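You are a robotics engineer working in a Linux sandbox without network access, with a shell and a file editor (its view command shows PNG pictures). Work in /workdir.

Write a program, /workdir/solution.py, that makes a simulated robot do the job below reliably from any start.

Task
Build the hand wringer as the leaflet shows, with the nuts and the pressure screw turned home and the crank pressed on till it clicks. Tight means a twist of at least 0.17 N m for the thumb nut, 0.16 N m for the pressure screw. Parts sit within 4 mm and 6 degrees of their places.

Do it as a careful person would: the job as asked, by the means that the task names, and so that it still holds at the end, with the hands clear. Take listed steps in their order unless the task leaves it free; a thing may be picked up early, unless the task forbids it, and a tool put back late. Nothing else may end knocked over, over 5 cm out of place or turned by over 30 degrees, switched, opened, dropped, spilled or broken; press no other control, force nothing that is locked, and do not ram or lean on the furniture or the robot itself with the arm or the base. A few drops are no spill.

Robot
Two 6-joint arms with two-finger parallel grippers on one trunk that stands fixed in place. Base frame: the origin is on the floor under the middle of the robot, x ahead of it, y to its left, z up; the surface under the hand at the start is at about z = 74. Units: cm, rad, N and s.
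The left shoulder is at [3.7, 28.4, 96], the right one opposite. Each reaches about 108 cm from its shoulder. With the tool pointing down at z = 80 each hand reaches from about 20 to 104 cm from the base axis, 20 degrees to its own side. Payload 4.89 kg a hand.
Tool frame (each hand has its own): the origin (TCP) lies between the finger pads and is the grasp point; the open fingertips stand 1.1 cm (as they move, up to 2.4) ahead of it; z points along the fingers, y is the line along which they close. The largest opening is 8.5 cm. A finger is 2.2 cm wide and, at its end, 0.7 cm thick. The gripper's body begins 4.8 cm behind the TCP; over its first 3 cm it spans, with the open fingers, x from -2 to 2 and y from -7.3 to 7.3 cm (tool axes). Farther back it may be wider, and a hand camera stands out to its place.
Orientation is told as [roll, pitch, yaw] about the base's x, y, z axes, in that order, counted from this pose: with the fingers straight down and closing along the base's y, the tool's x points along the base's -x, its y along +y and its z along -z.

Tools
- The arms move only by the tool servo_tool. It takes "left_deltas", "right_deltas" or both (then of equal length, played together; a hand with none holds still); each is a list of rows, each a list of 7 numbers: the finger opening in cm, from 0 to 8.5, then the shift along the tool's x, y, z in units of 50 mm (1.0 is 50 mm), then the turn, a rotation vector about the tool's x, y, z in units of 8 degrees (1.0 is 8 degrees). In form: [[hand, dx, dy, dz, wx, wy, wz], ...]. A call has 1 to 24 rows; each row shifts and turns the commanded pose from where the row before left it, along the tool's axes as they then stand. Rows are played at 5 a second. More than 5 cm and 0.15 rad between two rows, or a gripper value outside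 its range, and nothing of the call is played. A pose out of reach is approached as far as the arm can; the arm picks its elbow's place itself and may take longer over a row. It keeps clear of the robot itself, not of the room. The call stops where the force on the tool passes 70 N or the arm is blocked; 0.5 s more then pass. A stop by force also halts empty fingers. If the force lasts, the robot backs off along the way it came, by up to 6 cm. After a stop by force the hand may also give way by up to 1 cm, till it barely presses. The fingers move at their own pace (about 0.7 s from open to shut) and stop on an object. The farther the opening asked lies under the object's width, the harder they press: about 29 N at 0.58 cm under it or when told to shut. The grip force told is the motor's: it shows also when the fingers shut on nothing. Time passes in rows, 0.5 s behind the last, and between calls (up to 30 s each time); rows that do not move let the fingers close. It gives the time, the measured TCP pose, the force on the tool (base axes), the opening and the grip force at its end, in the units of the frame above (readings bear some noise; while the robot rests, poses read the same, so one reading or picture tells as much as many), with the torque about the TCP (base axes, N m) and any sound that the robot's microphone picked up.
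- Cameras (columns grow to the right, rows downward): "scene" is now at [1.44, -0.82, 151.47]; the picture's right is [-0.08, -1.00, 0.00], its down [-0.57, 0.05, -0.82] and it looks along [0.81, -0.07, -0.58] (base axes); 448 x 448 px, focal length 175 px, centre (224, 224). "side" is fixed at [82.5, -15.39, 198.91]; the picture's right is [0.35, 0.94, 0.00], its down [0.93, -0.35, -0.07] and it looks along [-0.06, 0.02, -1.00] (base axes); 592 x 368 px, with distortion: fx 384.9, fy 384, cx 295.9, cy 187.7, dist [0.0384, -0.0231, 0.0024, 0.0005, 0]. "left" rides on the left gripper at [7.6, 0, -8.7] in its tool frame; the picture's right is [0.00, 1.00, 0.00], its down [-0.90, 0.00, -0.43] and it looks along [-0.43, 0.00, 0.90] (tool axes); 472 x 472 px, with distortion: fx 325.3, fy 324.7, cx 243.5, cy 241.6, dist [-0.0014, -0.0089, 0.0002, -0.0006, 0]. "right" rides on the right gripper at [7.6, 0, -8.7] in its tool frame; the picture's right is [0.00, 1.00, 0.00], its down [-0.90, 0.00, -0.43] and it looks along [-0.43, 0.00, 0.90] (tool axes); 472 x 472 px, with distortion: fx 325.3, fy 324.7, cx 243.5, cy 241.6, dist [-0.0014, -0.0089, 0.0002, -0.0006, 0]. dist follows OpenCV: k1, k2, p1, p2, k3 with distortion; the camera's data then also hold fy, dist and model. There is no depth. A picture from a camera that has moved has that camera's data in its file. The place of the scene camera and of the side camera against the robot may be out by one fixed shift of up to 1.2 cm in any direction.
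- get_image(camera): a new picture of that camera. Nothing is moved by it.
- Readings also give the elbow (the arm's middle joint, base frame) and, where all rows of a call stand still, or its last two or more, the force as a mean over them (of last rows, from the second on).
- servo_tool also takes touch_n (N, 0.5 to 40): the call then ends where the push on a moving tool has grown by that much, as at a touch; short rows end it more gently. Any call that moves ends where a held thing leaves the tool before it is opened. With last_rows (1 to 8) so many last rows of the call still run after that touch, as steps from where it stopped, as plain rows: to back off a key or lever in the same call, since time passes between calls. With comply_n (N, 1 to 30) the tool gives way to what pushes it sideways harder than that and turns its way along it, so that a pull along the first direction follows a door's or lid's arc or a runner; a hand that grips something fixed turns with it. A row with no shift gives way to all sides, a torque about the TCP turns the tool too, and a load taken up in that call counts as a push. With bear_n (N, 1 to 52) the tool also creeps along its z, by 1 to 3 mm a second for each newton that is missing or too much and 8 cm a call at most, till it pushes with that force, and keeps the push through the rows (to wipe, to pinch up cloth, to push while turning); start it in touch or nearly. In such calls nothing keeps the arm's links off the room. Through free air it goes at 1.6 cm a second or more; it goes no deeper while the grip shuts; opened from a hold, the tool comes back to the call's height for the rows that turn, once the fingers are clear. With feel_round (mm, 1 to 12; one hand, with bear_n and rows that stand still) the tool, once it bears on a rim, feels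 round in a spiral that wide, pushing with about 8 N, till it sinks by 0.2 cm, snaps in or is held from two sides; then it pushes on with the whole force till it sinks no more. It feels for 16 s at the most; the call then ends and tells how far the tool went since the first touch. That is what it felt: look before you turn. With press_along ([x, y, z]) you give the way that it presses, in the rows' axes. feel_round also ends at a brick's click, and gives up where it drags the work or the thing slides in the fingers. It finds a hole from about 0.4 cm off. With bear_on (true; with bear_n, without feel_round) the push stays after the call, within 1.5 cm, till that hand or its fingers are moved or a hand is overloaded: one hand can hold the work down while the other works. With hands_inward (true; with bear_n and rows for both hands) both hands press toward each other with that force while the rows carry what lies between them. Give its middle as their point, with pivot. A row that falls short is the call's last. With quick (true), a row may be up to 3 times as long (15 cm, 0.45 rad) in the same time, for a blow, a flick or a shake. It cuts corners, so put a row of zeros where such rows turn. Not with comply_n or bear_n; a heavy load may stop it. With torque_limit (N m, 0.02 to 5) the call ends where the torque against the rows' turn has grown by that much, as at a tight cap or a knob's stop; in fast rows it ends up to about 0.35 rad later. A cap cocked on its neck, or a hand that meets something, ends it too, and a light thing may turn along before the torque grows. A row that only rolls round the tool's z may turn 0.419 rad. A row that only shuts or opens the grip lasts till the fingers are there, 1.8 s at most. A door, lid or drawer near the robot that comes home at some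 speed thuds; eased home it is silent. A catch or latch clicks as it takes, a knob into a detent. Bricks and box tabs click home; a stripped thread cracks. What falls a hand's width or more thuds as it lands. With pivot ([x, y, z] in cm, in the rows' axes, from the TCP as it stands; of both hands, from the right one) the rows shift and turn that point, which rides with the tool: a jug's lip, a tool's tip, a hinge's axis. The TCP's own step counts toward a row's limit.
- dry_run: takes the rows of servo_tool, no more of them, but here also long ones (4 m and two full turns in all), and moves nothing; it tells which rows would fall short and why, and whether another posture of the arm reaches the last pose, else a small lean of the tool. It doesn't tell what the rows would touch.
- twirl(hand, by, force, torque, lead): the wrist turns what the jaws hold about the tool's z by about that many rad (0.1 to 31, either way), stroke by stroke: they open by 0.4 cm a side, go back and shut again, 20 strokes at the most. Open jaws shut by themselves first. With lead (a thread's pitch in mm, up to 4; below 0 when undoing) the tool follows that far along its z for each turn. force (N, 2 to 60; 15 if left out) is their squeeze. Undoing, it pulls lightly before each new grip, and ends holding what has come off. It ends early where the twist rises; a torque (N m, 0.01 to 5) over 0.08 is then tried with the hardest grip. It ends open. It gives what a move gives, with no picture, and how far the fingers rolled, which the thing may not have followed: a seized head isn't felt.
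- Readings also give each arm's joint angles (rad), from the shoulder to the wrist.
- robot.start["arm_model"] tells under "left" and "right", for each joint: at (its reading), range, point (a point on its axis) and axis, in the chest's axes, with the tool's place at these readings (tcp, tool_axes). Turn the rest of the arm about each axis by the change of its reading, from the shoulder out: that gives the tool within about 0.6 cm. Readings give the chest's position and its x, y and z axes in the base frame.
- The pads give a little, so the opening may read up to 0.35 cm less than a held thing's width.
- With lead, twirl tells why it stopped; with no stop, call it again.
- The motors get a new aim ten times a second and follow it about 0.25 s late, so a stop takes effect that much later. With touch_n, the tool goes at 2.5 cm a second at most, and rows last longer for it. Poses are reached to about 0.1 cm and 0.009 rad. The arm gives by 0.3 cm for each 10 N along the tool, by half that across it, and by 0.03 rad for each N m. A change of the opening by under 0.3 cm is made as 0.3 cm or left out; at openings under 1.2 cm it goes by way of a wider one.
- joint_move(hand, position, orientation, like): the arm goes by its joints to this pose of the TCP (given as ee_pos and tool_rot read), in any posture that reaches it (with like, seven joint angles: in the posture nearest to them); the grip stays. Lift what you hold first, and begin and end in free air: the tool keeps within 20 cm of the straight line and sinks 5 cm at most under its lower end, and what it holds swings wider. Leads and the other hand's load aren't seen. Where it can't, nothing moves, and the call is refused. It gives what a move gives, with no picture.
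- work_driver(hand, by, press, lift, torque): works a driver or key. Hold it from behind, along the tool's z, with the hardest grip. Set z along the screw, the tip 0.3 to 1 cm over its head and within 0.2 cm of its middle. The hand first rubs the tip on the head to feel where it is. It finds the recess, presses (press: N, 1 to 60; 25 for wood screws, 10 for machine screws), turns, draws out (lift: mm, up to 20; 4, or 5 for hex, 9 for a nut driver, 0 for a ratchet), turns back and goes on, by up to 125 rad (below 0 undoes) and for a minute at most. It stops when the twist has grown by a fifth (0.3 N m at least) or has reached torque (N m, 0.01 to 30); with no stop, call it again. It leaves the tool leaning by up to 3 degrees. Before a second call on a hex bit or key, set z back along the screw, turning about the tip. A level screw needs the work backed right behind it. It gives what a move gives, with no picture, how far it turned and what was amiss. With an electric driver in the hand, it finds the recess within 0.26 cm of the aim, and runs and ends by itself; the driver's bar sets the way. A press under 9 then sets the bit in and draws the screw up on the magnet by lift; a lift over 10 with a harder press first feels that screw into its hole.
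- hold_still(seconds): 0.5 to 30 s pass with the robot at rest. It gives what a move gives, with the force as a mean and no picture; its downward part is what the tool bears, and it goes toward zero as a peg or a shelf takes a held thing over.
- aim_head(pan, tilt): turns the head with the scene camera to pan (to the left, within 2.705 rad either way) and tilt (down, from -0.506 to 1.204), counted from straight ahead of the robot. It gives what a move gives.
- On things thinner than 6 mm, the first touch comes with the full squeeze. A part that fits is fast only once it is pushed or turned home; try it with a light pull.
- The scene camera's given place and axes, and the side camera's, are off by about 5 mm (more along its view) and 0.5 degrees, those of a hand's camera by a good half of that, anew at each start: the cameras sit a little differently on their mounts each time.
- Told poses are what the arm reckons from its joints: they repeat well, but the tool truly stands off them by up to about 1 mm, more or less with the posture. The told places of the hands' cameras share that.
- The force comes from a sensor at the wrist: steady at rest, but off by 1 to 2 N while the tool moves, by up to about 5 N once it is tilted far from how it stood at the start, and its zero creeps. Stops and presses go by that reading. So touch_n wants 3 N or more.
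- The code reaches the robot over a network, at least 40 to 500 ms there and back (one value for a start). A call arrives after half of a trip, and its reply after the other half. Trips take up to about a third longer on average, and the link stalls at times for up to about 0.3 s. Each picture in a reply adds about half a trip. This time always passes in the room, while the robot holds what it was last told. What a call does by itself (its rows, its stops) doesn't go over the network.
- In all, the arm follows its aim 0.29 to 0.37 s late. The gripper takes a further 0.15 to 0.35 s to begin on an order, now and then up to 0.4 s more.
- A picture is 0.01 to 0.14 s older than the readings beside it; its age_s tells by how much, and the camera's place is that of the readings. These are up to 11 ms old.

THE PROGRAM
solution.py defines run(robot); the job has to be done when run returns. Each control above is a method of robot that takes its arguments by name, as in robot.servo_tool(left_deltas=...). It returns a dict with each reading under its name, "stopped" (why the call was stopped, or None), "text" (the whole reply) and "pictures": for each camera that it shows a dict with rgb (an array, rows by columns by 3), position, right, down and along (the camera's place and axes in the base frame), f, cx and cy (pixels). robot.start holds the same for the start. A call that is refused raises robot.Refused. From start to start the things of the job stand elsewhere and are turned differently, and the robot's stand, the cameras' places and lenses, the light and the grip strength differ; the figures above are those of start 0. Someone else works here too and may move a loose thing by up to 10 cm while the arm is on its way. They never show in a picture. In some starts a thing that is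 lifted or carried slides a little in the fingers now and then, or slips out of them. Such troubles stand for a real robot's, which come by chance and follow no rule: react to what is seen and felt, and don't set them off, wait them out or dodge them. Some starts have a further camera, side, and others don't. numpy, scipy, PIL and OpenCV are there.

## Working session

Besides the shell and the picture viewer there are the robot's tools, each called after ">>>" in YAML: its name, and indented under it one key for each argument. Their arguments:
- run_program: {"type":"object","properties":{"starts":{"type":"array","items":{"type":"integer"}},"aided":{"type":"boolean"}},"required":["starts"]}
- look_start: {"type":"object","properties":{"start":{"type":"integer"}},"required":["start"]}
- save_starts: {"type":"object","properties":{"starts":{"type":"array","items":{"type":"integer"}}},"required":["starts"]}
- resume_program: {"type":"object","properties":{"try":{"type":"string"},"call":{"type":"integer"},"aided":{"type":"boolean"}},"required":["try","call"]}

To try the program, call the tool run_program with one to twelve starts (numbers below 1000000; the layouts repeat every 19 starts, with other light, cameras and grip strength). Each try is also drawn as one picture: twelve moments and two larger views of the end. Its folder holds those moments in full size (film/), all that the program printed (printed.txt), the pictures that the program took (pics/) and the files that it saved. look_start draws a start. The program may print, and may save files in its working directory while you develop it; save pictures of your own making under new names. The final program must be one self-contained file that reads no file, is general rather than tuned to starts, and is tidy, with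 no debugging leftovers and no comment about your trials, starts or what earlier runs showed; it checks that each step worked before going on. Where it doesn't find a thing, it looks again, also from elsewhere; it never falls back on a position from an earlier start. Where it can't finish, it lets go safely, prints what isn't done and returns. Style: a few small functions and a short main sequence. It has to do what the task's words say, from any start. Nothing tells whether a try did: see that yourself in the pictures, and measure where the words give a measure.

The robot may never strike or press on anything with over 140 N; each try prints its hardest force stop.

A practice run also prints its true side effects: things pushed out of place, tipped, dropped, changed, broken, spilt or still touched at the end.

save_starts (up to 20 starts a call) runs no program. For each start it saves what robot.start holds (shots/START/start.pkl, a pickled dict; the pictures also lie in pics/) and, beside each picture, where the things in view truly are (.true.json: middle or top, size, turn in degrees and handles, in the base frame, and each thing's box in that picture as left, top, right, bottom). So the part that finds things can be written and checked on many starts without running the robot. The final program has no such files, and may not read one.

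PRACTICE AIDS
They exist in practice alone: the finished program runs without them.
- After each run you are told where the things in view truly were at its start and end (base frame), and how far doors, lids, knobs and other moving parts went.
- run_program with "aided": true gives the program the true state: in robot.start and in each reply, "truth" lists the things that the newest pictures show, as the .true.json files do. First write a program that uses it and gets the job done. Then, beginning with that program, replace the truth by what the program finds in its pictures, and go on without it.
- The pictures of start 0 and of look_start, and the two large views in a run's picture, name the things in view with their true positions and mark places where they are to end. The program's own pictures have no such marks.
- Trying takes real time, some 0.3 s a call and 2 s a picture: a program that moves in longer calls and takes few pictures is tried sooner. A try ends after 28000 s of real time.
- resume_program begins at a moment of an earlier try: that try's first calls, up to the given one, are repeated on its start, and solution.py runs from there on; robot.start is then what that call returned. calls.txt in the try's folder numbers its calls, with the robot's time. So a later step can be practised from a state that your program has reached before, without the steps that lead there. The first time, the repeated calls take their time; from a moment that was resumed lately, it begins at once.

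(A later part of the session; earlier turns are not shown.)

>>> run_program:
  starts: [52,53,54,55,56,57,58,59,60,61,62,63]
  aided: true

```text
start 52: the program ran to its end; ended at 3186 s after 1121 calls; force stops 0; side effects: none; picture: runs/035_start52/film.png
truly, at the start (base frame, cm): wringer frame middle [86.8, -6.8, 84.9], turned -85.0 degrees; drip pan middle [70.5, -38.9, 74.9], turned 7.0 degrees; bronze bearing middle [73.7, 5.6, 74.9], turned -88.0 degrees; bronze bearing middle [69.7, -29.2, 74.9], turned -135.0 degrees; middle bearing middle [62.8, -31.1, 75.9], turned 116.0 degrees; middle bearing middle [64.8, -3.4, 75.9], turned -75.0 degrees; top bearing middle [73.5, -1.9, 75.1], turned -67.0 degrees; top bearing middle [68.6, -14.4, 75.1], turned -154.0 degrees; drive roller middle [80.1, 12.0, 76.7], turned 90.0 degrees; top roller middle [78.8, 19.1, 76.7], turned -90.0 degrees; leaf spring middle [76.3, 38.3, 75.6], turned -13.0 degrees; thrust cup middle [70.5, -8.3, 74.7], turned 164.0 degrees; top bridge middle [76.2, 27.9, 75.0], turned 0.0 degrees; feed board middle [76.6, -47.0, 74.5], turned 3.0 degrees; feed board middle [92.6, -62.8, 74.5], turned 139.0 degrees; thumb nut middle [62.6, -10.6, 74.7], turned 168.0 degrees
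truly, at the end (base frame, cm): wringer frame middle [75.9, -23.7, 84.9], turned -82.0 degrees; drip pan middle [76.0, -23.6, 76.5], turned 98.0 degrees; bronze bearing middle [74.4, -12.6, 81.9], turned -82.0 degrees; bronze bearing middle [77.4, -34.8, 81.9], turned 98.0 degrees; middle bearing middle [77.4, -34.8, 84.7], turned 98.0 degrees; middle bearing middle [74.4, -12.6, 84.7], turned -82.0 degrees; top bearing middle [74.4, -12.6, 87.8], turned -82.0 degrees; top bearing middle [77.4, -34.8, 87.8], turned -82.0 degrees; drive roller middle [76.1, -24.8, 82.8], turned 8.0 degrees; top roller middle [76.1, -23.8, 86.6], turned 8.0 degrees; leaf spring middle [75.9, -23.5, 90.0], turned -82.0 degrees; thrust cup middle [75.8, -23.5, 91.7], turned 143.0 degrees; top bridge middle [76.0, -23.6, 94.2], turned -82.0 degrees; feed board middle [81.9, -22.9, 82.8], turned -82.0 degrees; feed board middle [69.9, -24.6, 82.8], turned 98.0 degrees; thumb nut middle [75.0, -35.2, 95.1], turned -28.0 degrees
drop drive roller
Trouble: the drive roller slipped out of the fingers.
drop leaf spring
Trouble: the leaf spring slipped out of the fingers.
drop thumb nut
Trouble: the thumb nut slipped out of the fingers.
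steps 26 time 3186.0 cpu 464

start 53: the program ran to its end; ended at 6055 s after 2019 calls; force stops 0; side effects: none; picture: runs/035_start53/film.png
truly, at the start (base frame, cm): wringer frame middle [84.4, -14.7, 84.9], turned -93.0 degrees; drip pan middle [64.1, -44.2, 74.9], turned 162.0 degrees; bronze bearing middle [57.7, 2.5, 74.9], turned -86.0 degrees; bronze bearing middle [58.0, -25.7, 74.9], turned 30.0 degrees; middle bearing middle [68.9, -10.2, 75.9], turned -116.0 degrees; middle bearing middle [60.5, -33.0, 75.9], turned -15.0 degrees; top bearing middle [56.4, 10.8, 75.1], turned 72.0 degrees; top bearing middle [70.2, -35.0, 75.1], turned 96.0 degrees; drive roller middle [78.3, 6.4, 76.7], turned 93.0 degrees; top roller middle [76.7, 13.4, 76.7], turned -87.0 degrees; leaf spring middle [74.6, 34.6, 75.6], turned 167.0 degrees; thrust cup middle [57.9, -10.8, 74.7], turned 121.0 degrees; top bridge middle [73.7, 22.7, 75.0], turned -4.0 degrees; feed board middle [105.4, -41.3, 74.5], turned 110.0 degrees; feed board middle [69.8, -54.7, 74.5], turned 3.0 degrees; thumb nut middle [67.4, -2.7, 74.7], turned 72.0 degrees
truly, at the end (base frame, cm): wringer frame middle [84.4, -14.7, 84.9], turned -93.0 degrees; drip pan middle [84.3, -14.8, 76.5], turned -93.0 degrees; bronze bearing middle [84.9, -3.5, 81.9], turned -93.0 degrees; bronze bearing middle [83.8, -25.9, 81.9], turned 87.0 degrees; middle bearing middle [84.9, -3.5, 84.7], turned -93.0 degrees; middle bearing middle [83.8, -25.9, 84.7], turned -93.0 degrees; top bearing middle [84.9, -3.5, 87.8], turned 87.0 degrees; top bearing middle [83.9, -25.9, 87.8], turned 87.0 degrees; drive roller middle [84.3, -15.9, 82.8], turned -3.0 degrees; top roller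 middle [84.4, -14.8, 86.6], turned -2.0 degrees; leaf spring middle [84.3, -14.8, 90.0], turned -93.0 degrees; thrust cup middle [84.3, -14.7, 91.7], turned 100.0 degrees; top bridge middle [84.5, -14.7, 94.2], turned 87.0 degrees; feed board middle [105.4, -41.3, 74.5], turned 110.0 degrees; feed board middle [69.8, -54.7, 74.5], turned 3.0 degrees; thumb nut middle [67.4, -2.7, 74.7], turned 72.0 degrees
drop drip pan
Trouble: the drip pan slipped out of the fingers.
Trouble: the middle bearing isn't where it was.
Trouble: the bridge slipped out of the fingers.
Trouble: a bridge is nowhere to be seen.
Trouble: a bridge is nowhere to be seen.
Trouble: a bridge is nowhere to be seen.
Trouble: a bridge is nowhere to be seen.
Trouble: a bridge is nowhere to be seen.
Trouble: a bridge is nowhere to be seen.
Trouble: a bridge is nowhere to be seen.
Trouble: a bridge is nowhere to be seen.
Trouble: a bridge is nowhere to be seen.
NOT DONE bridge
steps 15 time 6055.4 cpu 3450

start 54: the program ran to its end; ended at 2711 s after 1010 calls; force stops 0; side effects: none; picture: runs/035_start54/film.png
truly, at the start (base frame, cm): wringer frame middle [80.0, -13.7, 84.9], turned -90.0 degrees; drip pan middle [60.2, -40.2, 74.9], turned 6.0 degrees; bronze bearing middle [61.6, -0.9, 74.9], turned 171.0 degrees; bronze bearing middle [61.7, -30.7, 74.9], turned -18.0 degrees; middle bearing middle [56.3, -8.9, 75.9], turned 87.0 degrees; middle bearing middle [54.7, -0.2, 75.9], turned 174.0 degrees; top bearing middle [66.0, -11.4, 75.1], turned 79.0 degrees; top bearing middle [56.8, -57.9, 75.1], turned 155.0 degrees; drive roller middle [72.0, 7.1, 76.7], turned 94.0 degrees; top roller middle [70.3, 14.1, 76.7], turned -86.0 degrees; leaf spring middle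 [74.6, 34.3, 75.6], turned -12.0 degrees; thrust cup middle [75.5, -43.1, 74.7], turned -92.0 degrees; top bridge middle [67.8, 23.2, 75.0], turned 0.0 degrees; feed board middle [66.3, -50.1, 74.5], turned 1.0 degrees; feed board middle [71.8, -70.0, 74.5], turned 154.0 degrees; thumb nut middle [59.5, -16.6, 74.7], turned 36.0 degrees
truly, at the end (base frame, cm): wringer frame middle [72.8, -13.7, 84.9], turned -90.0 degrees; drip pan middle [72.9, -13.6, 76.5], turned 90.0 degrees; bronze bearing middle [72.7, -2.5, 81.9], turned 90.0 degrees; bronze bearing middle [72.8, -24.9, 81.9], turned -90.0 degrees; middle bearing middle [72.8, -24.9, 84.7], turned 91.0 degrees; middle bearing middle [72.7, -2.5, 84.7], turned 90.0 degrees; top bearing middle [72.8, -24.9, 87.8], turned 91.0 degrees; top bearing middle [72.7, -2.5, 87.8], turned -89.0 degrees; drive roller middle [72.7, -14.9, 82.8], turned 0.0 degrees; top roller middle [72.9, -13.7, 86.6], turned 0.0 degrees; leaf spring middle [72.7, -13.8, 90.0], turned -90.0 degrees; thrust cup middle [72.7, -13.8, 91.7], turned 79.0 degrees; top bridge middle [72.7, -13.7, 94.2], turned 90.0 degrees; feed board middle [78.8, -13.6, 82.8], turned 90.0 degrees; feed board middle [66.7, -13.8, 82.8], turned -90.0 degrees; thumb nut middle [70.2, -2.6, 95.1], turned 29.0 degrees
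Trouble: the middle bearing isn't where it was.
Trouble: the middle bearing slipped out of the fingers.
Trouble: the thrust cup slipped out of the fingers.
drop thumb nut
Trouble: the thumb nut slipped out of the fingers.
steps 26 time 2710.8 cpu 551

start 55: the program ran to its end; ended at 2566 s after 978 calls; force stops 0; side effects: none; picture: runs/035_start55/film.png
truly, at the start (base frame, cm): wringer frame middle [81.3, -4.0, 84.9], turned -90.0 degrees; drip pan middle [67.3, -32.0, 74.9], turned -3.0 degrees; bronze bearing middle [70.7, 40.8, 74.9], turned -71.0 degrees; bronze bearing middle [68.0, -8.7, 74.9], turned 21.0 degrees; middle bearing middle [57.4, -11.1, 75.9], turned 112.0 degrees; middle bearing middle [67.3, -1.2, 75.9], turned 63.0 degrees; top bearing middle [59.6, -3.7, 75.1], turned -125.0 degrees; top bearing middle [66.6, -18.6, 75.1], turned 101.0 degrees; drive roller middle [74.1, 17.0, 76.7], turned 90.0 degrees; top roller middle [72.8, 24.0, 76.7], turned -90.0 degrees; leaf spring middle [72.8, 50.3, 75.6], turned 165.0 degrees; thrust cup middle [67.0, -25.9, 74.7], turned -9.0 degrees; top bridge middle [72.8, 33.1, 75.0], turned -1.0 degrees; feed board middle [69.8, -39.7, 74.5], turned 3.0 degrees; feed board middle [75.8, -49.7, 74.5], turned 173.0 degrees; thumb nut middle [62.4, 11.0, 74.7], turned -70.0 degrees
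truly, at the end (base frame, cm): wringer frame middle [70.2, -5.8, 84.9], turned -90.0 degrees; drip pan middle [70.3, -5.8, 76.5], turned 90.0 degrees; bronze bearing middle [70.1, 5.5, 81.9], turned -90.0 degrees; bronze bearing middle [70.3, -17.0, 81.9], turned 90.0 degrees; middle bearing middle [70.1, 5.4, 84.8], turned 90.0 degrees; middle bearing middle [70.3, -17.0, 84.7], turned 91.0 degrees; top bearing middle [70.1, 5.4, 87.8], turned -90.0 degrees; top bearing middle [70.3, -17.0, 87.7], turned 90.0 degrees; drive roller middle [70.2, -6.9, 82.8], turned 0.0 degrees; top roller middle [70.2, -5.8, 86.7], turned 1.0 degrees; leaf spring middle [70.2, -5.8, 90.0], turned 90.0 degrees; thrust cup middle [70.2, -5.9, 91.7], turned 10.0 degrees; top bridge middle [70.2, -5.7, 94.2], turned -89.0 degrees; feed board middle [76.2, -5.7, 82.8], turned 90.0 degrees; feed board middle [64.1, -5.8, 82.8], turned -90.0 degrees; thumb nut middle [67.7, 5.4, 95.1], turned -62.0 degrees
drop thumb nut
Trouble: the thumb nut slipped out of the fingers.
drop thumb nut
Trouble: the thumb nut slipped out of the fingers.
steps 26 time 2565.7 cpu 315

start 56: the program ran to its end; ended at 2998 s after 1021 calls; force stops 0; side effects: none; picture: runs/035_start56/film.png
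truly, at the start (base frame, cm): wringer frame middle [68.4, 1.5, 84.9], turned -96.0 degrees; drip pan middle [50.1, -27.7, 74.9], turned -1.0 degrees; bronze bearing middle [46.6, 16.0, 74.9], turned 62.0 degrees; bronze bearing middle [41.8, 2.2, 74.9], turned -18.0 degrees; middle bearing middle [44.9, -5.0, 75.9], turned -172.0 degrees; middle bearing middle [41.0, 8.8, 75.9], turned 2.0 degrees; top bearing middle [52.4, 5.5, 75.1], turned 119.0 degrees; top bearing middle [47.6, -17.0, 75.1], turned -35.0 degrees; drive roller middle [60.2, 22.3, 76.7], turned 89.0 degrees; top roller middle [59.1, 29.4, 76.7], turned -91.0 degrees; leaf spring middle [61.6, 56.6, 75.6], turned 2.0 degrees; thrust cup middle [55.7, -2.5, 74.7], turned 80.0 degrees; top bridge middle [54.4, 41.7, 75.0], turned -13.0 degrees; feed board middle [57.8, -35.5, 74.5], turned 0.0 degrees; feed board middle [61.6, -52.4, 74.5], turned 90.0 degrees; thumb nut middle [41.4, 21.4, 74.7], turned 103.0 degrees
truly, at the end (base frame, cm): wringer frame middle [67.1, 1.5, 84.9], turned -96.0 degrees; drip pan middle [67.2, 1.6, 76.5], turned 84.0 degrees; bronze bearing middle [68.3, 12.7, 81.9], turned 84.0 degrees; bronze bearing middle [66.0, -9.7, 81.9], turned -96.0 degrees; middle bearing middle [66.0, -9.7, 84.8], turned 84.0 degrees; middle bearing middle [68.2, 12.7, 84.8], turned 85.0 degrees; top bearing middle [68.2, 12.6, 87.9], turned 84.0 degrees; top bearing middle [66.0, -9.7, 87.8], turned -96.0 degrees; drive roller middle [67.0, 0.4, 82.8], turned -6.0 degrees; top roller middle [67.3, 1.6, 86.7], turned 174.0 degrees; leaf spring middle [67.2, 1.6, 90.0], turned -95.0 degrees; thrust cup middle [67.3, 1.7, 91.7], turned 108.0 degrees; top bridge middle [67.2, 1.5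, 94.2], turned -96.0 degrees; feed board middle [73.2, 0.9, 82.8], turned 84.0 degrees; feed board middle [61.1, 2.2, 82.8], turned -96.0 degrees; thumb nut middle [70.7, 12.4, 95.1], turned 99.0 degrees
Trouble: the bronze bearing isn't where it was.
drop middle bearing
Trouble: the middle bearing slipped out of the fingers.
drop middle bearing
Trouble: the middle bearing slipped out of the fingers.
drop thrust cup
Trouble: the thrust cup slipped out of the fingers.
steps 26 time 2998.1 cpu 199

start 57: the program ran to its end; ended at 2631 s after 1045 calls; force stops 0; side effects: none; picture: runs/035_start57/film.png
truly, at the start (base frame, cm): wringer frame middle [87.9, -12.1, 84.9], turned -91.0 degrees; drip pan middle [71.1, -41.9, 74.9], turned 5.0 degrees; bronze bearing middle [73.0, -7.0, 74.9], turned -173.0 degrees; bronze bearing middle [65.8, -24.2, 74.9], turned -106.0 degrees; middle bearing middle [61.4, -5.5, 75.9], turned -72.0 degrees; middle bearing middle [61.9, 2.1, 75.9], turned -150.0 degrees; top bearing middle [72.2, -24.5, 75.1], turned -142.0 degrees; top bearing middle [68.6, -31.4, 75.1], turned 71.0 degrees; drive roller middle [80.9, 7.9, 76.7], turned 92.0 degrees; top roller middle [79.4, 14.9, 76.7], turned -88.0 degrees; leaf spring middle [83.9, 40.6, 75.6], turned 171.0 degrees; thrust cup middle [62.5, -34.6, 74.7], turned -179.0 degrees; top bridge middle [77.0, 25.6, 75.0], turned -4.0 degrees; feed board middle [78.3, -49.4, 74.5], turned -1.0 degrees; feed board middle [82.2, -60.9, 74.5], turned 173.0 degrees; thumb nut middle [67.7, -4.8, 74.7], turned -39.0 degrees
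truly, at the end (base frame, cm): wringer frame middle [75.1, -21.4, 84.9], turned -91.0 degrees; drip pan middle [75.2, -21.3, 76.5], turned 89.0 degrees; bronze bearing middle [75.3, -10.2, 81.9], turned 89.0 degrees; bronze bearing middle [75.0, -32.6, 81.9], turned -90.0 degrees; middle bearing middle [75.0, -32.6, 84.7], turned -91.0 degrees; middle bearing middle [75.3, -10.2, 84.7], turned -91.0 degrees; top bearing middle [75.0, -32.6, 87.7], turned -91.0 degrees; top bearing middle [75.3, -10.2, 87.7], turned 89.0 degrees; drive roller middle [75.2, -22.6, 82.8], turned 179.0 degrees; top roller middle [75.1, -21.4, 86.6], turned 180.0 degrees; leaf spring middle [75.0, -21.3, 89.9], turned 90.0 degrees; thrust cup middle [74.9, -21.3, 91.6], turned -171.0 degrees; top bridge middle [75.0, -21.3, 94.2], turned 89.0 degrees; feed board middle [81.2, -21.4, 82.8], turned -91.0 degrees; feed board middle [69.1, -21.3, 82.8], turned -91.0 degrees; thumb nut middle [72.6, -32.6, 95.1], turned -45.0 degrees
drop bronze bearing
Trouble: the bronze bearing slipped out of the fingers.
drop crank
Trouble: the crank slipped out of the fingers.
drop thumb nut
Trouble: the thumb nut slipped out of the fingers.
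Trouble: the right hand was held up on its way.
steps 26 time 2630.9 cpu 191

start 58: the program ran to its end; ended at 2540 s after 925 calls; force stops 0; side effects: none; picture: runs/035_start58/film.png
truly, at the start (base frame, cm): wringer frame middle [68.6, 2.4, 84.9], turned -88.0 degrees; drip pan middle [48.8, -28.8, 74.9], turned 6.0 degrees; bronze bearing middle [46.5, 15.3, 74.9], turned -83.0 degrees; bronze bearing middle [43.5, -18.8, 74.9], turned -106.0 degrees; middle bearing middle [50.5, -10.5, 75.9], turned -165.0 degrees; middle bearing middle [49.5, 9.3, 75.9], turned -81.0 degrees; top bearing middle [42.2, 4.1, 75.1], turned -89.0 degrees; top bearing middle [43.4, -11.9, 75.1], turned -109.0 degrees; drive roller middle [59.1, 22.0, 76.7], turned 90.0 degrees; top roller middle [57.8, 29.0, 76.7], turned -90.0 degrees; leaf spring middle [59.7, 54.5, 75.6], turned 139.0 degrees; thrust cup middle [83.4, -35.8, 74.7], turned 169.0 degrees; top bridge middle [57.2, 38.8, 75.0], turned 1.0 degrees; feed board middle [56.9, -36.7, 74.5], turned -1.0 degrees; feed board middle [64.4, -49.0, 74.5], turned 4.0 degrees; thumb nut middle [39.7, 14.5, 74.7], turned -106.0 degrees
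truly, at the end (base frame, cm): wringer frame middle [68.6, 2.4, 84.9], turned -88.0 degrees; drip pan middle [68.6, 2.5, 76.5], turned 92.0 degrees; bronze bearing middle [68.3, 13.6, 81.9], turned -88.0 degrees; bronze bearing middle [69.0, -8.8, 81.9], turned -88.0 degrees; middle bearing middle [69.0, -8.8, 84.7], turned 92.0 degrees; middle bearing middle [68.3, 13.6, 84.7], turned -89.0 degrees; top bearing middle [68.3, 13.6, 87.8], turned -89.0 degrees; top bearing middle [69.0, -8.8, 87.8], turned -88.0 degrees; drive roller middle [68.6, 1.3, 82.8], turned 2.0 degrees; top roller middle [68.8, 2.5, 86.6], turned -178.0 degrees; leaf spring middle [68.6, 2.3, 90.0], turned 92.0 degrees; thrust cup middle [68.6, 2.3, 91.7], turned -139.0 degrees; top bridge middle [68.6, 2.4, 94.2], turned -88.0 degrees; feed board middle [74.7, 2.6, 82.8], turned 92.0 degrees; feed board middle [62.6, 2.2, 82.8], turned 92.0 degrees; thumb nut middle [70.8, 13.7, 95.1], turned -110.0 degrees
Trouble: the middle bearing isn't where it was.
drop middle bearing
Trouble: the middle bearing slipped out of the fingers.
drop top bearing
Trouble: the top bearing slipped out of the fingers.
drop leaf spring
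Trouble: the leaf spring slipped out of the fingers.
steps 26 time 2540.1 cpu 201

start 59: the program ran to its end; ended at 2803 s after 977 calls; force stops 0; side effects: none; picture: runs/035_start59/film.png
truly, at the start (base frame, cm): wringer frame middle [70.7, -18.7, 84.9], turned -88.0 degrees; drip pan middle [94.8, -47.3, 74.9], turned 95.0 degrees; bronze bearing middle [52.3, -17.7, 74.9], turned -20.0 degrees; bronze bearing middle [45.8, -17.3, 74.9], turned -159.0 degrees; middle bearing middle [59.3, -46.8, 75.9], turned -13.0 degrees; middle bearing middle [46.5, 0.1, 75.9], turned 85.0 degrees; top bearing middle [48.2, -9.0, 75.1], turned -83.0 degrees; top bearing middle [50.0, -46.8, 75.1], turned -108.0 degrees; drive roller middle [65.8, 1.2, 76.7], turned 97.0 degrees; top roller middle [63.7, 8.1, 76.7], turned -83.0 degrees; leaf spring middle [62.7, 29.7, 75.6], turned 10.0 degrees; thrust cup middle [82.0, -41.5, 74.7], turned -130.0 degrees; top bridge middle [61.8, 17.9, 75.0], turned -2.0 degrees; feed board middle [64.8, -55.1, 74.5], turned -179.0 degrees; feed board middle [68.7, -66.7, 74.5], turned -23.0 degrees; thumb nut middle [53.8, -10.1, 74.7], turned 64.0 degrees
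truly, at the end (base frame, cm): wringer frame middle [70.7, -18.7, 84.9], turned -88.0 degrees; drip pan middle [70.6, -18.8, 76.5], turned -88.0 degrees; bronze bearing middle [71.1, -29.9, 81.9], turned -88.0 degrees; bronze bearing middle [70.4, -7.5, 81.9], turned -88.0 degrees; middle bearing middle [71.1, -29.9, 84.7], turned 92.0 degrees; middle bearing middle [70.4, -7.5, 84.7], turned 92.0 degrees; top bearing middle [70.4, -7.5, 87.7], turned -88.0 degrees; top bearing middle [71.1, -29.9, 87.7], turned -88.0 degrees; drive roller middle [70.8, -19.9, 82.8], turned 2.0 degrees; top roller middle [70.7, -18.7, 86.6], turned 2.0 degrees; leaf spring middle [70.7, -18.7, 89.9], turned -88.0 degrees; thrust cup middle [70.7, -18.8, 91.6], turned -116.0 degrees; top bridge middle [70.7, -18.7, 94.2], turned 92.0 degrees; feed board middle [76.8, -18.5, 82.8], turned -88.0 degrees; feed board middle [64.7, -18.8, 82.8], turned 92.0 degrees; thumb nut middle [68.0, -7.6, 95.1], turned 97.0 degrees
drop thumb nut
Trouble: the thumb nut slipped out of the fingers.
Trouble: the thumb nut slipped out of the fingers.
drop thumb nut
Trouble: the thumb nut slipped out of the fingers.
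drop thumb nut
Trouble: the thumb nut slipped out of the fingers.
steps 26 time 2803.1 cpu 286

start 60: the program ran to its end; ended at 7669 s after 2850 calls; force stops 0; side effects: wr mid1 on the floor; picture: runs/035_start60/film.png
truly, at the start (base frame, cm): wringer frame middle [83.1, -18.2, 84.9], turned -84.0 degrees; drip pan middle [66.4, -46.5, 74.9], turned -10.0 degrees; bronze bearing middle [57.2, 1.8, 74.9], turned -3.0 degrees; bronze bearing middle [56.1, 9.4, 74.9], turned -139.0 degrees; middle bearing middle [59.6, -17.3, 75.9], turned -20.0 degrees; middle bearing middle [67.0, -13.1, 75.9], turned 79.0 degrees; top bearing middle [68.5, -29.4, 75.1], turned 96.0 degrees; top bearing middle [57.1, -37.5, 75.1], turned -159.0 degrees; drive roller middle [74.6, 2.5, 76.7], turned 90.0 degrees; top roller middle [73.4, 9.6, 76.7], turned -90.0 degrees; leaf spring middle [72.3, 35.7, 75.6], turned 13.0 degrees; thrust cup middle [91.3, -40.4, 74.7], turned 72.0 degrees; top bridge middle [74.5, 19.0, 75.0], turned -1.0 degrees; feed board middle [72.8, -55.5, 74.5], turned 0.0 degrees; feed board middle [84.0, -68.1, 74.5], turned -158.0 degrees; thumb nut middle [59.9, -9.7, 74.7], turned -97.0 degrees
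truly, at the end (base frame, cm): wringer frame middle [83.1, -18.2, 84.9], turned -84.0 degrees; drip pan middle [83.1, -18.1, 76.5], turned 96.0 degrees; bronze bearing middle [84.3, -29.3, 81.9], turned -84.0 degrees; bronze bearing middle [81.9, -7.0, 81.9], turned -84.0 degrees; middle bearing middle [-31.2, 51.2, 1.5], turned -92.0 degrees; middle bearing middle [84.4, -29.3, 84.7], turned 96.0 degrees; top bearing middle [67.4, -31.8, 75.1], turned 103.0 degrees; top bearing middle [57.1, -37.5, 75.1], turned -159.0 degrees; drive roller middle [83.3, -19.4, 82.8], turned -174.0 degrees; top roller middle [84.4, 27.8, 75.9], turned 90.0 degrees; leaf spring middle [72.3, 35.7, 75.6], turned 13.0 degrees; thrust cup middle [91.3, -40.4, 74.7], turned 72.0 degrees; top bridge middle [59.5, 9.2, 75.0], turned -90.0 degrees; feed board middle [72.8, -55.5, 74.5], turned 0.0 degrees; feed board middle [84.0, -68.1, 74.5], turned -158.0 degrees; thumb nut middle [59.9, -9.7, 74.7], turned -97.0 degrees
Trouble: the bronze bearing slipped out of the fingers.
drop middle bearing
Trouble: the middle bearing slipped out of the fingers.
solution.py:1658: UserWarning: Gimbal lock detected. Setting third angle to zero since it is not possible to uniquely determine all angles.
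  elif not move_aside(bench, thing, aim, near):
drop middle bearing
Trouble: the middle bearing slipped out of the fingers.
Trouble: no hand can get at the middle bearing.
Trouble: a middle bearing is nowhere to be seen.
Trouble: a middle bearing is nowhere to be seen.
Trouble: the middle bearing isn't where it was.
Trouble: a middle bearing is nowhere to be seen.
Trouble: the middle bearing isn't where it was.
Trouble: a middle bearing is nowhere to be seen.
Trouble: the middle bearing isn't where it was.
NOT DONE middle bearing
steps 9 time 7669.0 cpu 2595

start 61: the program ran to its end; ended at 6422 s after 2519 calls; force stops 0; side effects: wr top2 on the floor; picture: runs/035_start61/film.png
truly, at the start (base frame, cm): wringer frame middle [82.7, -18.1, 84.9], turned -98.0 degrees; drip pan middle [61.6, -46.4, 74.9], turned -177.0 degrees; bronze bearing middle [56.8, -4.9, 74.9], turned -109.0 degrees; bronze bearing middle [60.3, -17.5, 74.9], turned -74.0 degrees; middle bearing middle [58.2, -25.4, 75.9], turned -91.0 degrees; middle bearing middle [65.3, -6.8, 75.9], turned 167.0 degrees; top bearing middle [67.1, -22.7, 75.1], turned -11.0 degrees; top bearing middle [56.3, -33.3, 75.1], turned -105.0 degrees; drive roller middle [70.4, 1.6, 76.7], turned 91.0 degrees; top roller middle [69.1, 8.7, 76.7], turned -89.0 degrees; leaf spring middle [76.7, 35.6, 75.6], turned 165.0 degrees; thrust cup middle [66.2, -30.9, 74.7], turned 15.0 degrees; top bridge middle [76.9, 17.8, 75.0], turned 2.0 degrees; feed board middle [70.7, -54.1, 74.5], turned 2.0 degrees; feed board middle [73.8, -71.5, 74.5], turned 48.0 degrees; thumb nut middle [76.8, 25.0, 74.7], turned -87.0 degrees
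truly, at the end (base frame, cm): wringer frame middle [82.7, -18.1, 84.9], turned -98.0 degrees; drip pan middle [82.7, -18.1, 76.5], turned -98.0 degrees; bronze bearing middle [84.3, -7.0, 81.9], turned -98.0 degrees; bronze bearing middle [81.2, -29.2, 81.9], turned -98.0 degrees; middle bearing middle [81.2, -29.2, 84.8], turned -98.0 degrees; middle bearing middle [84.3, -7.0, 84.8], turned 82.0 degrees; top bearing middle [81.2, -29.2, 87.9], turned 82.0 degrees; top bearing middle [57.6, 24.7, 1.5], turned -28.0 degrees; drive roller middle [82.6, -19.3, 82.8], turned -8.0 degrees; top roller middle [82.6, -18.1, 86.7], turned -8.0 degrees; leaf spring middle [63.2, -22.6, 75.5], turned -165.0 degrees; thrust cup middle [66.2, -30.9, 74.7], turned 15.0 degrees; top bridge middle [76.9, 17.8, 75.0], turned 2.0 degrees; feed board middle [70.7, -54.1, 74.5], turned 2.0 degrees; feed board middle [73.8, -71.5, 74.5], turned 48.0 degrees; thumb nut middle [76.8, 25.0, 74.7], turned -87.0 degrees
drop top bearing
Trouble: the top bearing slipped out of the fingers.
drop top bearing
Trouble: the top bearing slipped out of the fingers.
Trouble: the top bearing slipped out of the fingers.
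Trouble: the top bearing isn't where it was.
Trouble: no hand can get at the top bearing.
Trouble: no hand can get at the top bearing.
Trouble: the top bearing isn't where it was.
Trouble: the top bearing isn't where it was.
solution.py:1658: UserWarning: Gimbal lock detected. Setting third angle to zero since it is not possible to uniquely determine all angles.
  elif not move_aside(bench, thing, aim, near):
Trouble: the top bearing isn't where it was.
drop top bearing
Trouble: the top bearing slipped out of the fingers.
Trouble: no hand can get at the top bearing.
Trouble: no hand can get at the top bearing.
Trouble: the left hand was held up on its way.
NOT DONE top bearing
Trouble: the top bearing couldn't be put down.
steps 12 time 6421.6 cpu 2456

start 62: the program ran to its end; ended at 2365 s after 885 calls; force stops 0; side effects: none; picture: runs/035_start62/film.png
truly, at the start (base frame, cm): wringer frame middle [67.4, -8.6, 84.9], turned -91.0 degrees; drip pan middle [49.2, -38.4, 74.9], turned 2.0 degrees; bronze bearing middle [47.7, 4.0, 74.9], turned -87.0 degrees; bronze bearing middle [51.1, -13.2, 74.9], turned 99.0 degrees; middle bearing middle [49.7, -25.8, 75.9], turned -104.0 degrees; middle bearing middle [56.4, -28.8, 75.9], turned -140.0 degrees; top bearing middle [48.4, -3.4, 75.1], turned 49.0 degrees; top bearing middle [48.3, -31.9, 75.1], turned 82.0 degrees; drive roller middle [59.1, 11.2, 76.7], turned 90.0 degrees; top roller middle [57.9, 18.3, 76.7], turned -90.0 degrees; leaf spring middle [52.9, 42.4, 75.6], turned -169.0 degrees; thrust cup middle [39.4, -25.8, 74.7], turned 14.0 degrees; top bridge middle [57.4, 27.8, 75.0], turned 2.0 degrees; feed board middle [57.8, -45.5, 74.5], turned 0.0 degrees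; feed board middle [55.2, -56.5, 74.5], turned 175.0 degrees; thumb nut middle [42.1, 3.0, 74.7], turned 34.0 degrees
truly, at the end (base frame, cm): wringer frame middle [67.4, -8.6, 84.9], turned -91.0 degrees; drip pan middle [67.3, -8.5, 76.5], turned 89.0 degrees; bronze bearing middle [67.6, 2.7, 81.9], turned -91.0 degrees; bronze bearing middle [67.2, -19.7, 81.9], turned 89.0 degrees; middle bearing middle [67.6, 2.6, 84.7], turned -91.0 degrees; middle bearing middle [67.2, -19.7, 84.7], turned -91.0 degrees; top bearing middle [67.6, 2.6, 87.8], turned 90.0 degrees; top bearing middle [67.2, -19.7, 87.8], turned 89.0 degrees; drive roller middle [67.4, -9.7, 82.8], turned -1.0 degrees; top roller middle [67.3, -8.5, 86.6], turned -1.0 degrees; leaf spring middle [67.3, -8.5, 90.0], turned 89.0 degrees; thrust cup middle [67.4, -8.5, 91.7], turned 49.0 degrees; top bridge middle [67.4, -8.6, 94.2], turned -91.0 degrees; feed board middle [73.4, -8.7, 82.8], turned 89.0 degrees; feed board middle [61.3, -8.4, 82.8], turned -91.0 degrees; thumb nut middle [65.2, 2.7, 95.1], turned 15.0 degrees
drop top bearing
Trouble: the top bearing slipped out of the fingers.
drop bridge
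Trouble: the bridge slipped out of the fingers.
steps 26 time 2365.1 cpu 233

start 63: the program ran to its end; ended at 8022 s after 3184 calls; force stops 0; side effects: wr top1 is still touched; picture: runs/035_start63/film.png
truly, at the start (base frame, cm): wringer frame middle [77.9, -23.9, 84.9], turned 178.0 degrees; drip pan middle [52.1, -47.4, 74.9], turned 3.0 degrees; bronze bearing middle [41.6, 3.1, 74.9], turned -172.0 degrees; bronze bearing middle [52.1, -28.9, 74.9], turned 69.0 degrees; middle bearing middle [56.5, -9.3, 75.9], turned -147.0 degrees; middle bearing middle [42.8, -12.2, 75.9], turned 173.0 degrees; top bearing middle [58.7, -21.2, 75.1], turned -106.0 degrees; top bearing middle [52.8, -35.0, 75.1], turned -101.0 degrees; drive roller middle [60.8, 1.5, 76.7], turned 90.0 degrees; top roller middle [59.5, 8.6, 76.7], turned -90.0 degrees; leaf spring middle [64.2, 30.0, 75.6], turned 7.0 degrees; thrust cup middle [50.3, -17.1, 74.7], turned -155.0 degrees; top bridge middle [57.8, 18.2, 75.0], turned 0.0 degrees; feed board middle [55.2, -55.3, 74.5], turned 1.0 degrees; feed board middle [56.1, -70.3, 74.5], turned -44.0 degrees; thumb nut middle [42.2, -30.5, 74.7], turned 90.0 degrees
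truly, at the end (base frame, cm): wringer frame middle [77.9, -23.9, 84.9], turned 178.0 degrees; drip pan middle [77.9, -23.9, 76.5], turned -2.0 degrees; bronze bearing middle [89.1, -24.3, 81.9], turned 178.0 degrees; bronze bearing middle [66.7, -23.5, 81.9], turned 178.0 degrees; middle bearing middle [66.7, -23.5, 84.8], turned -2.0 degrees; middle bearing middle [89.1, -24.3, 84.7], turned 178.0 degrees; top bearing middle [2.8, -11.4, 15.1], turned -12.0 degrees; top bearing middle [66.7, -23.4, 88.0], turned -2.0 degrees; drive roller middle [76.6, -23.8, 82.8], turned -93.0 degrees; top roller middle [77.9, -23.8, 86.7], turned -93.0 degrees; leaf spring middle [64.2, 30.0, 75.6], turned 7.0 degrees; thrust cup middle [50.3, -17.1, 74.7], turned -155.0 degrees; top bridge middle [57.8, 18.2, 75.0], turned 0.0 degrees; feed board middle [55.2, -55.3, 74.5], turned 1.0 degrees; feed board middle [56.1, -70.3, 74.5], turned -44.0 degrees; thumb nut middle [42.2, -30.5, 74.7], turned 90.0 degrees
Trouble: the middle bearing slipped out of the fingers.
drop top bearing
Trouble: the top bearing slipped out of the fingers.
Trouble: the right hand was held up on its way.
Trouble: the right hand was held up on its way.
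Trouble: the right hand was held up on its way.
Trouble: the top bearing isn't where it was.
Trouble: the top bearing isn't where it was.
Trouble: the fingers missed the top bearing.
Trouble: a top bearing is nowhere to be seen.
Trouble: a top bearing is nowhere to be seen.
Trouble: a top bearing is nowhere to be seen.
Trouble: a top bearing is nowhere to be seen.
Trouble: a top bearing is nowhere to be seen.
NOT DONE top bearing
steps 12 time 8022.2 cpu 2290
```

```bash
cd /workdir; ls; ls runs | tail -15; wc -l src/*.py; grep -n "FAIL\|Trouble\|Error" dev/tmp/mocks.txt | head
```

```text
dev
pics
runs
shots
solution.py
src
src_bak_ctx10
src_bak_ctx9
start0
034_start47
034_start48
034_start49
035_start52
035_start53
035_start54
035_start55
035_start56
035_start57
035_start58
035_start59
035_start60
035_start61
035_start62
035_start63
   187 src/a_geometry.py
   203 src/b_parts.py
   190 src/c_vision.py
   333 src/d_arms.py
   433 src/e_search.py
   397 src/f_handling.py
   106 src/g_frame.py
   286 src/h_steps.py
    57 src/i_main.py
  2192 total
153:Trouble: no hand can get at the middle bearing.
154:Trouble: no hand can get at the middle bearing.
155:Trouble: no hand can get at the middle bearing.
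156:Trouble: no hand can get at the middle bearing.
157:Trouble: no hand can get at the middle bearing.
158:Trouble: no hand can get at the middle bearing.
159:Trouble: no hand can get at the middle bearing.
160:Trouble: no hand can get at the middle bearing.
161:Trouble: no hand can get at the middle bearing.
162:Trouble: no hand can get at the middle bearing.
```

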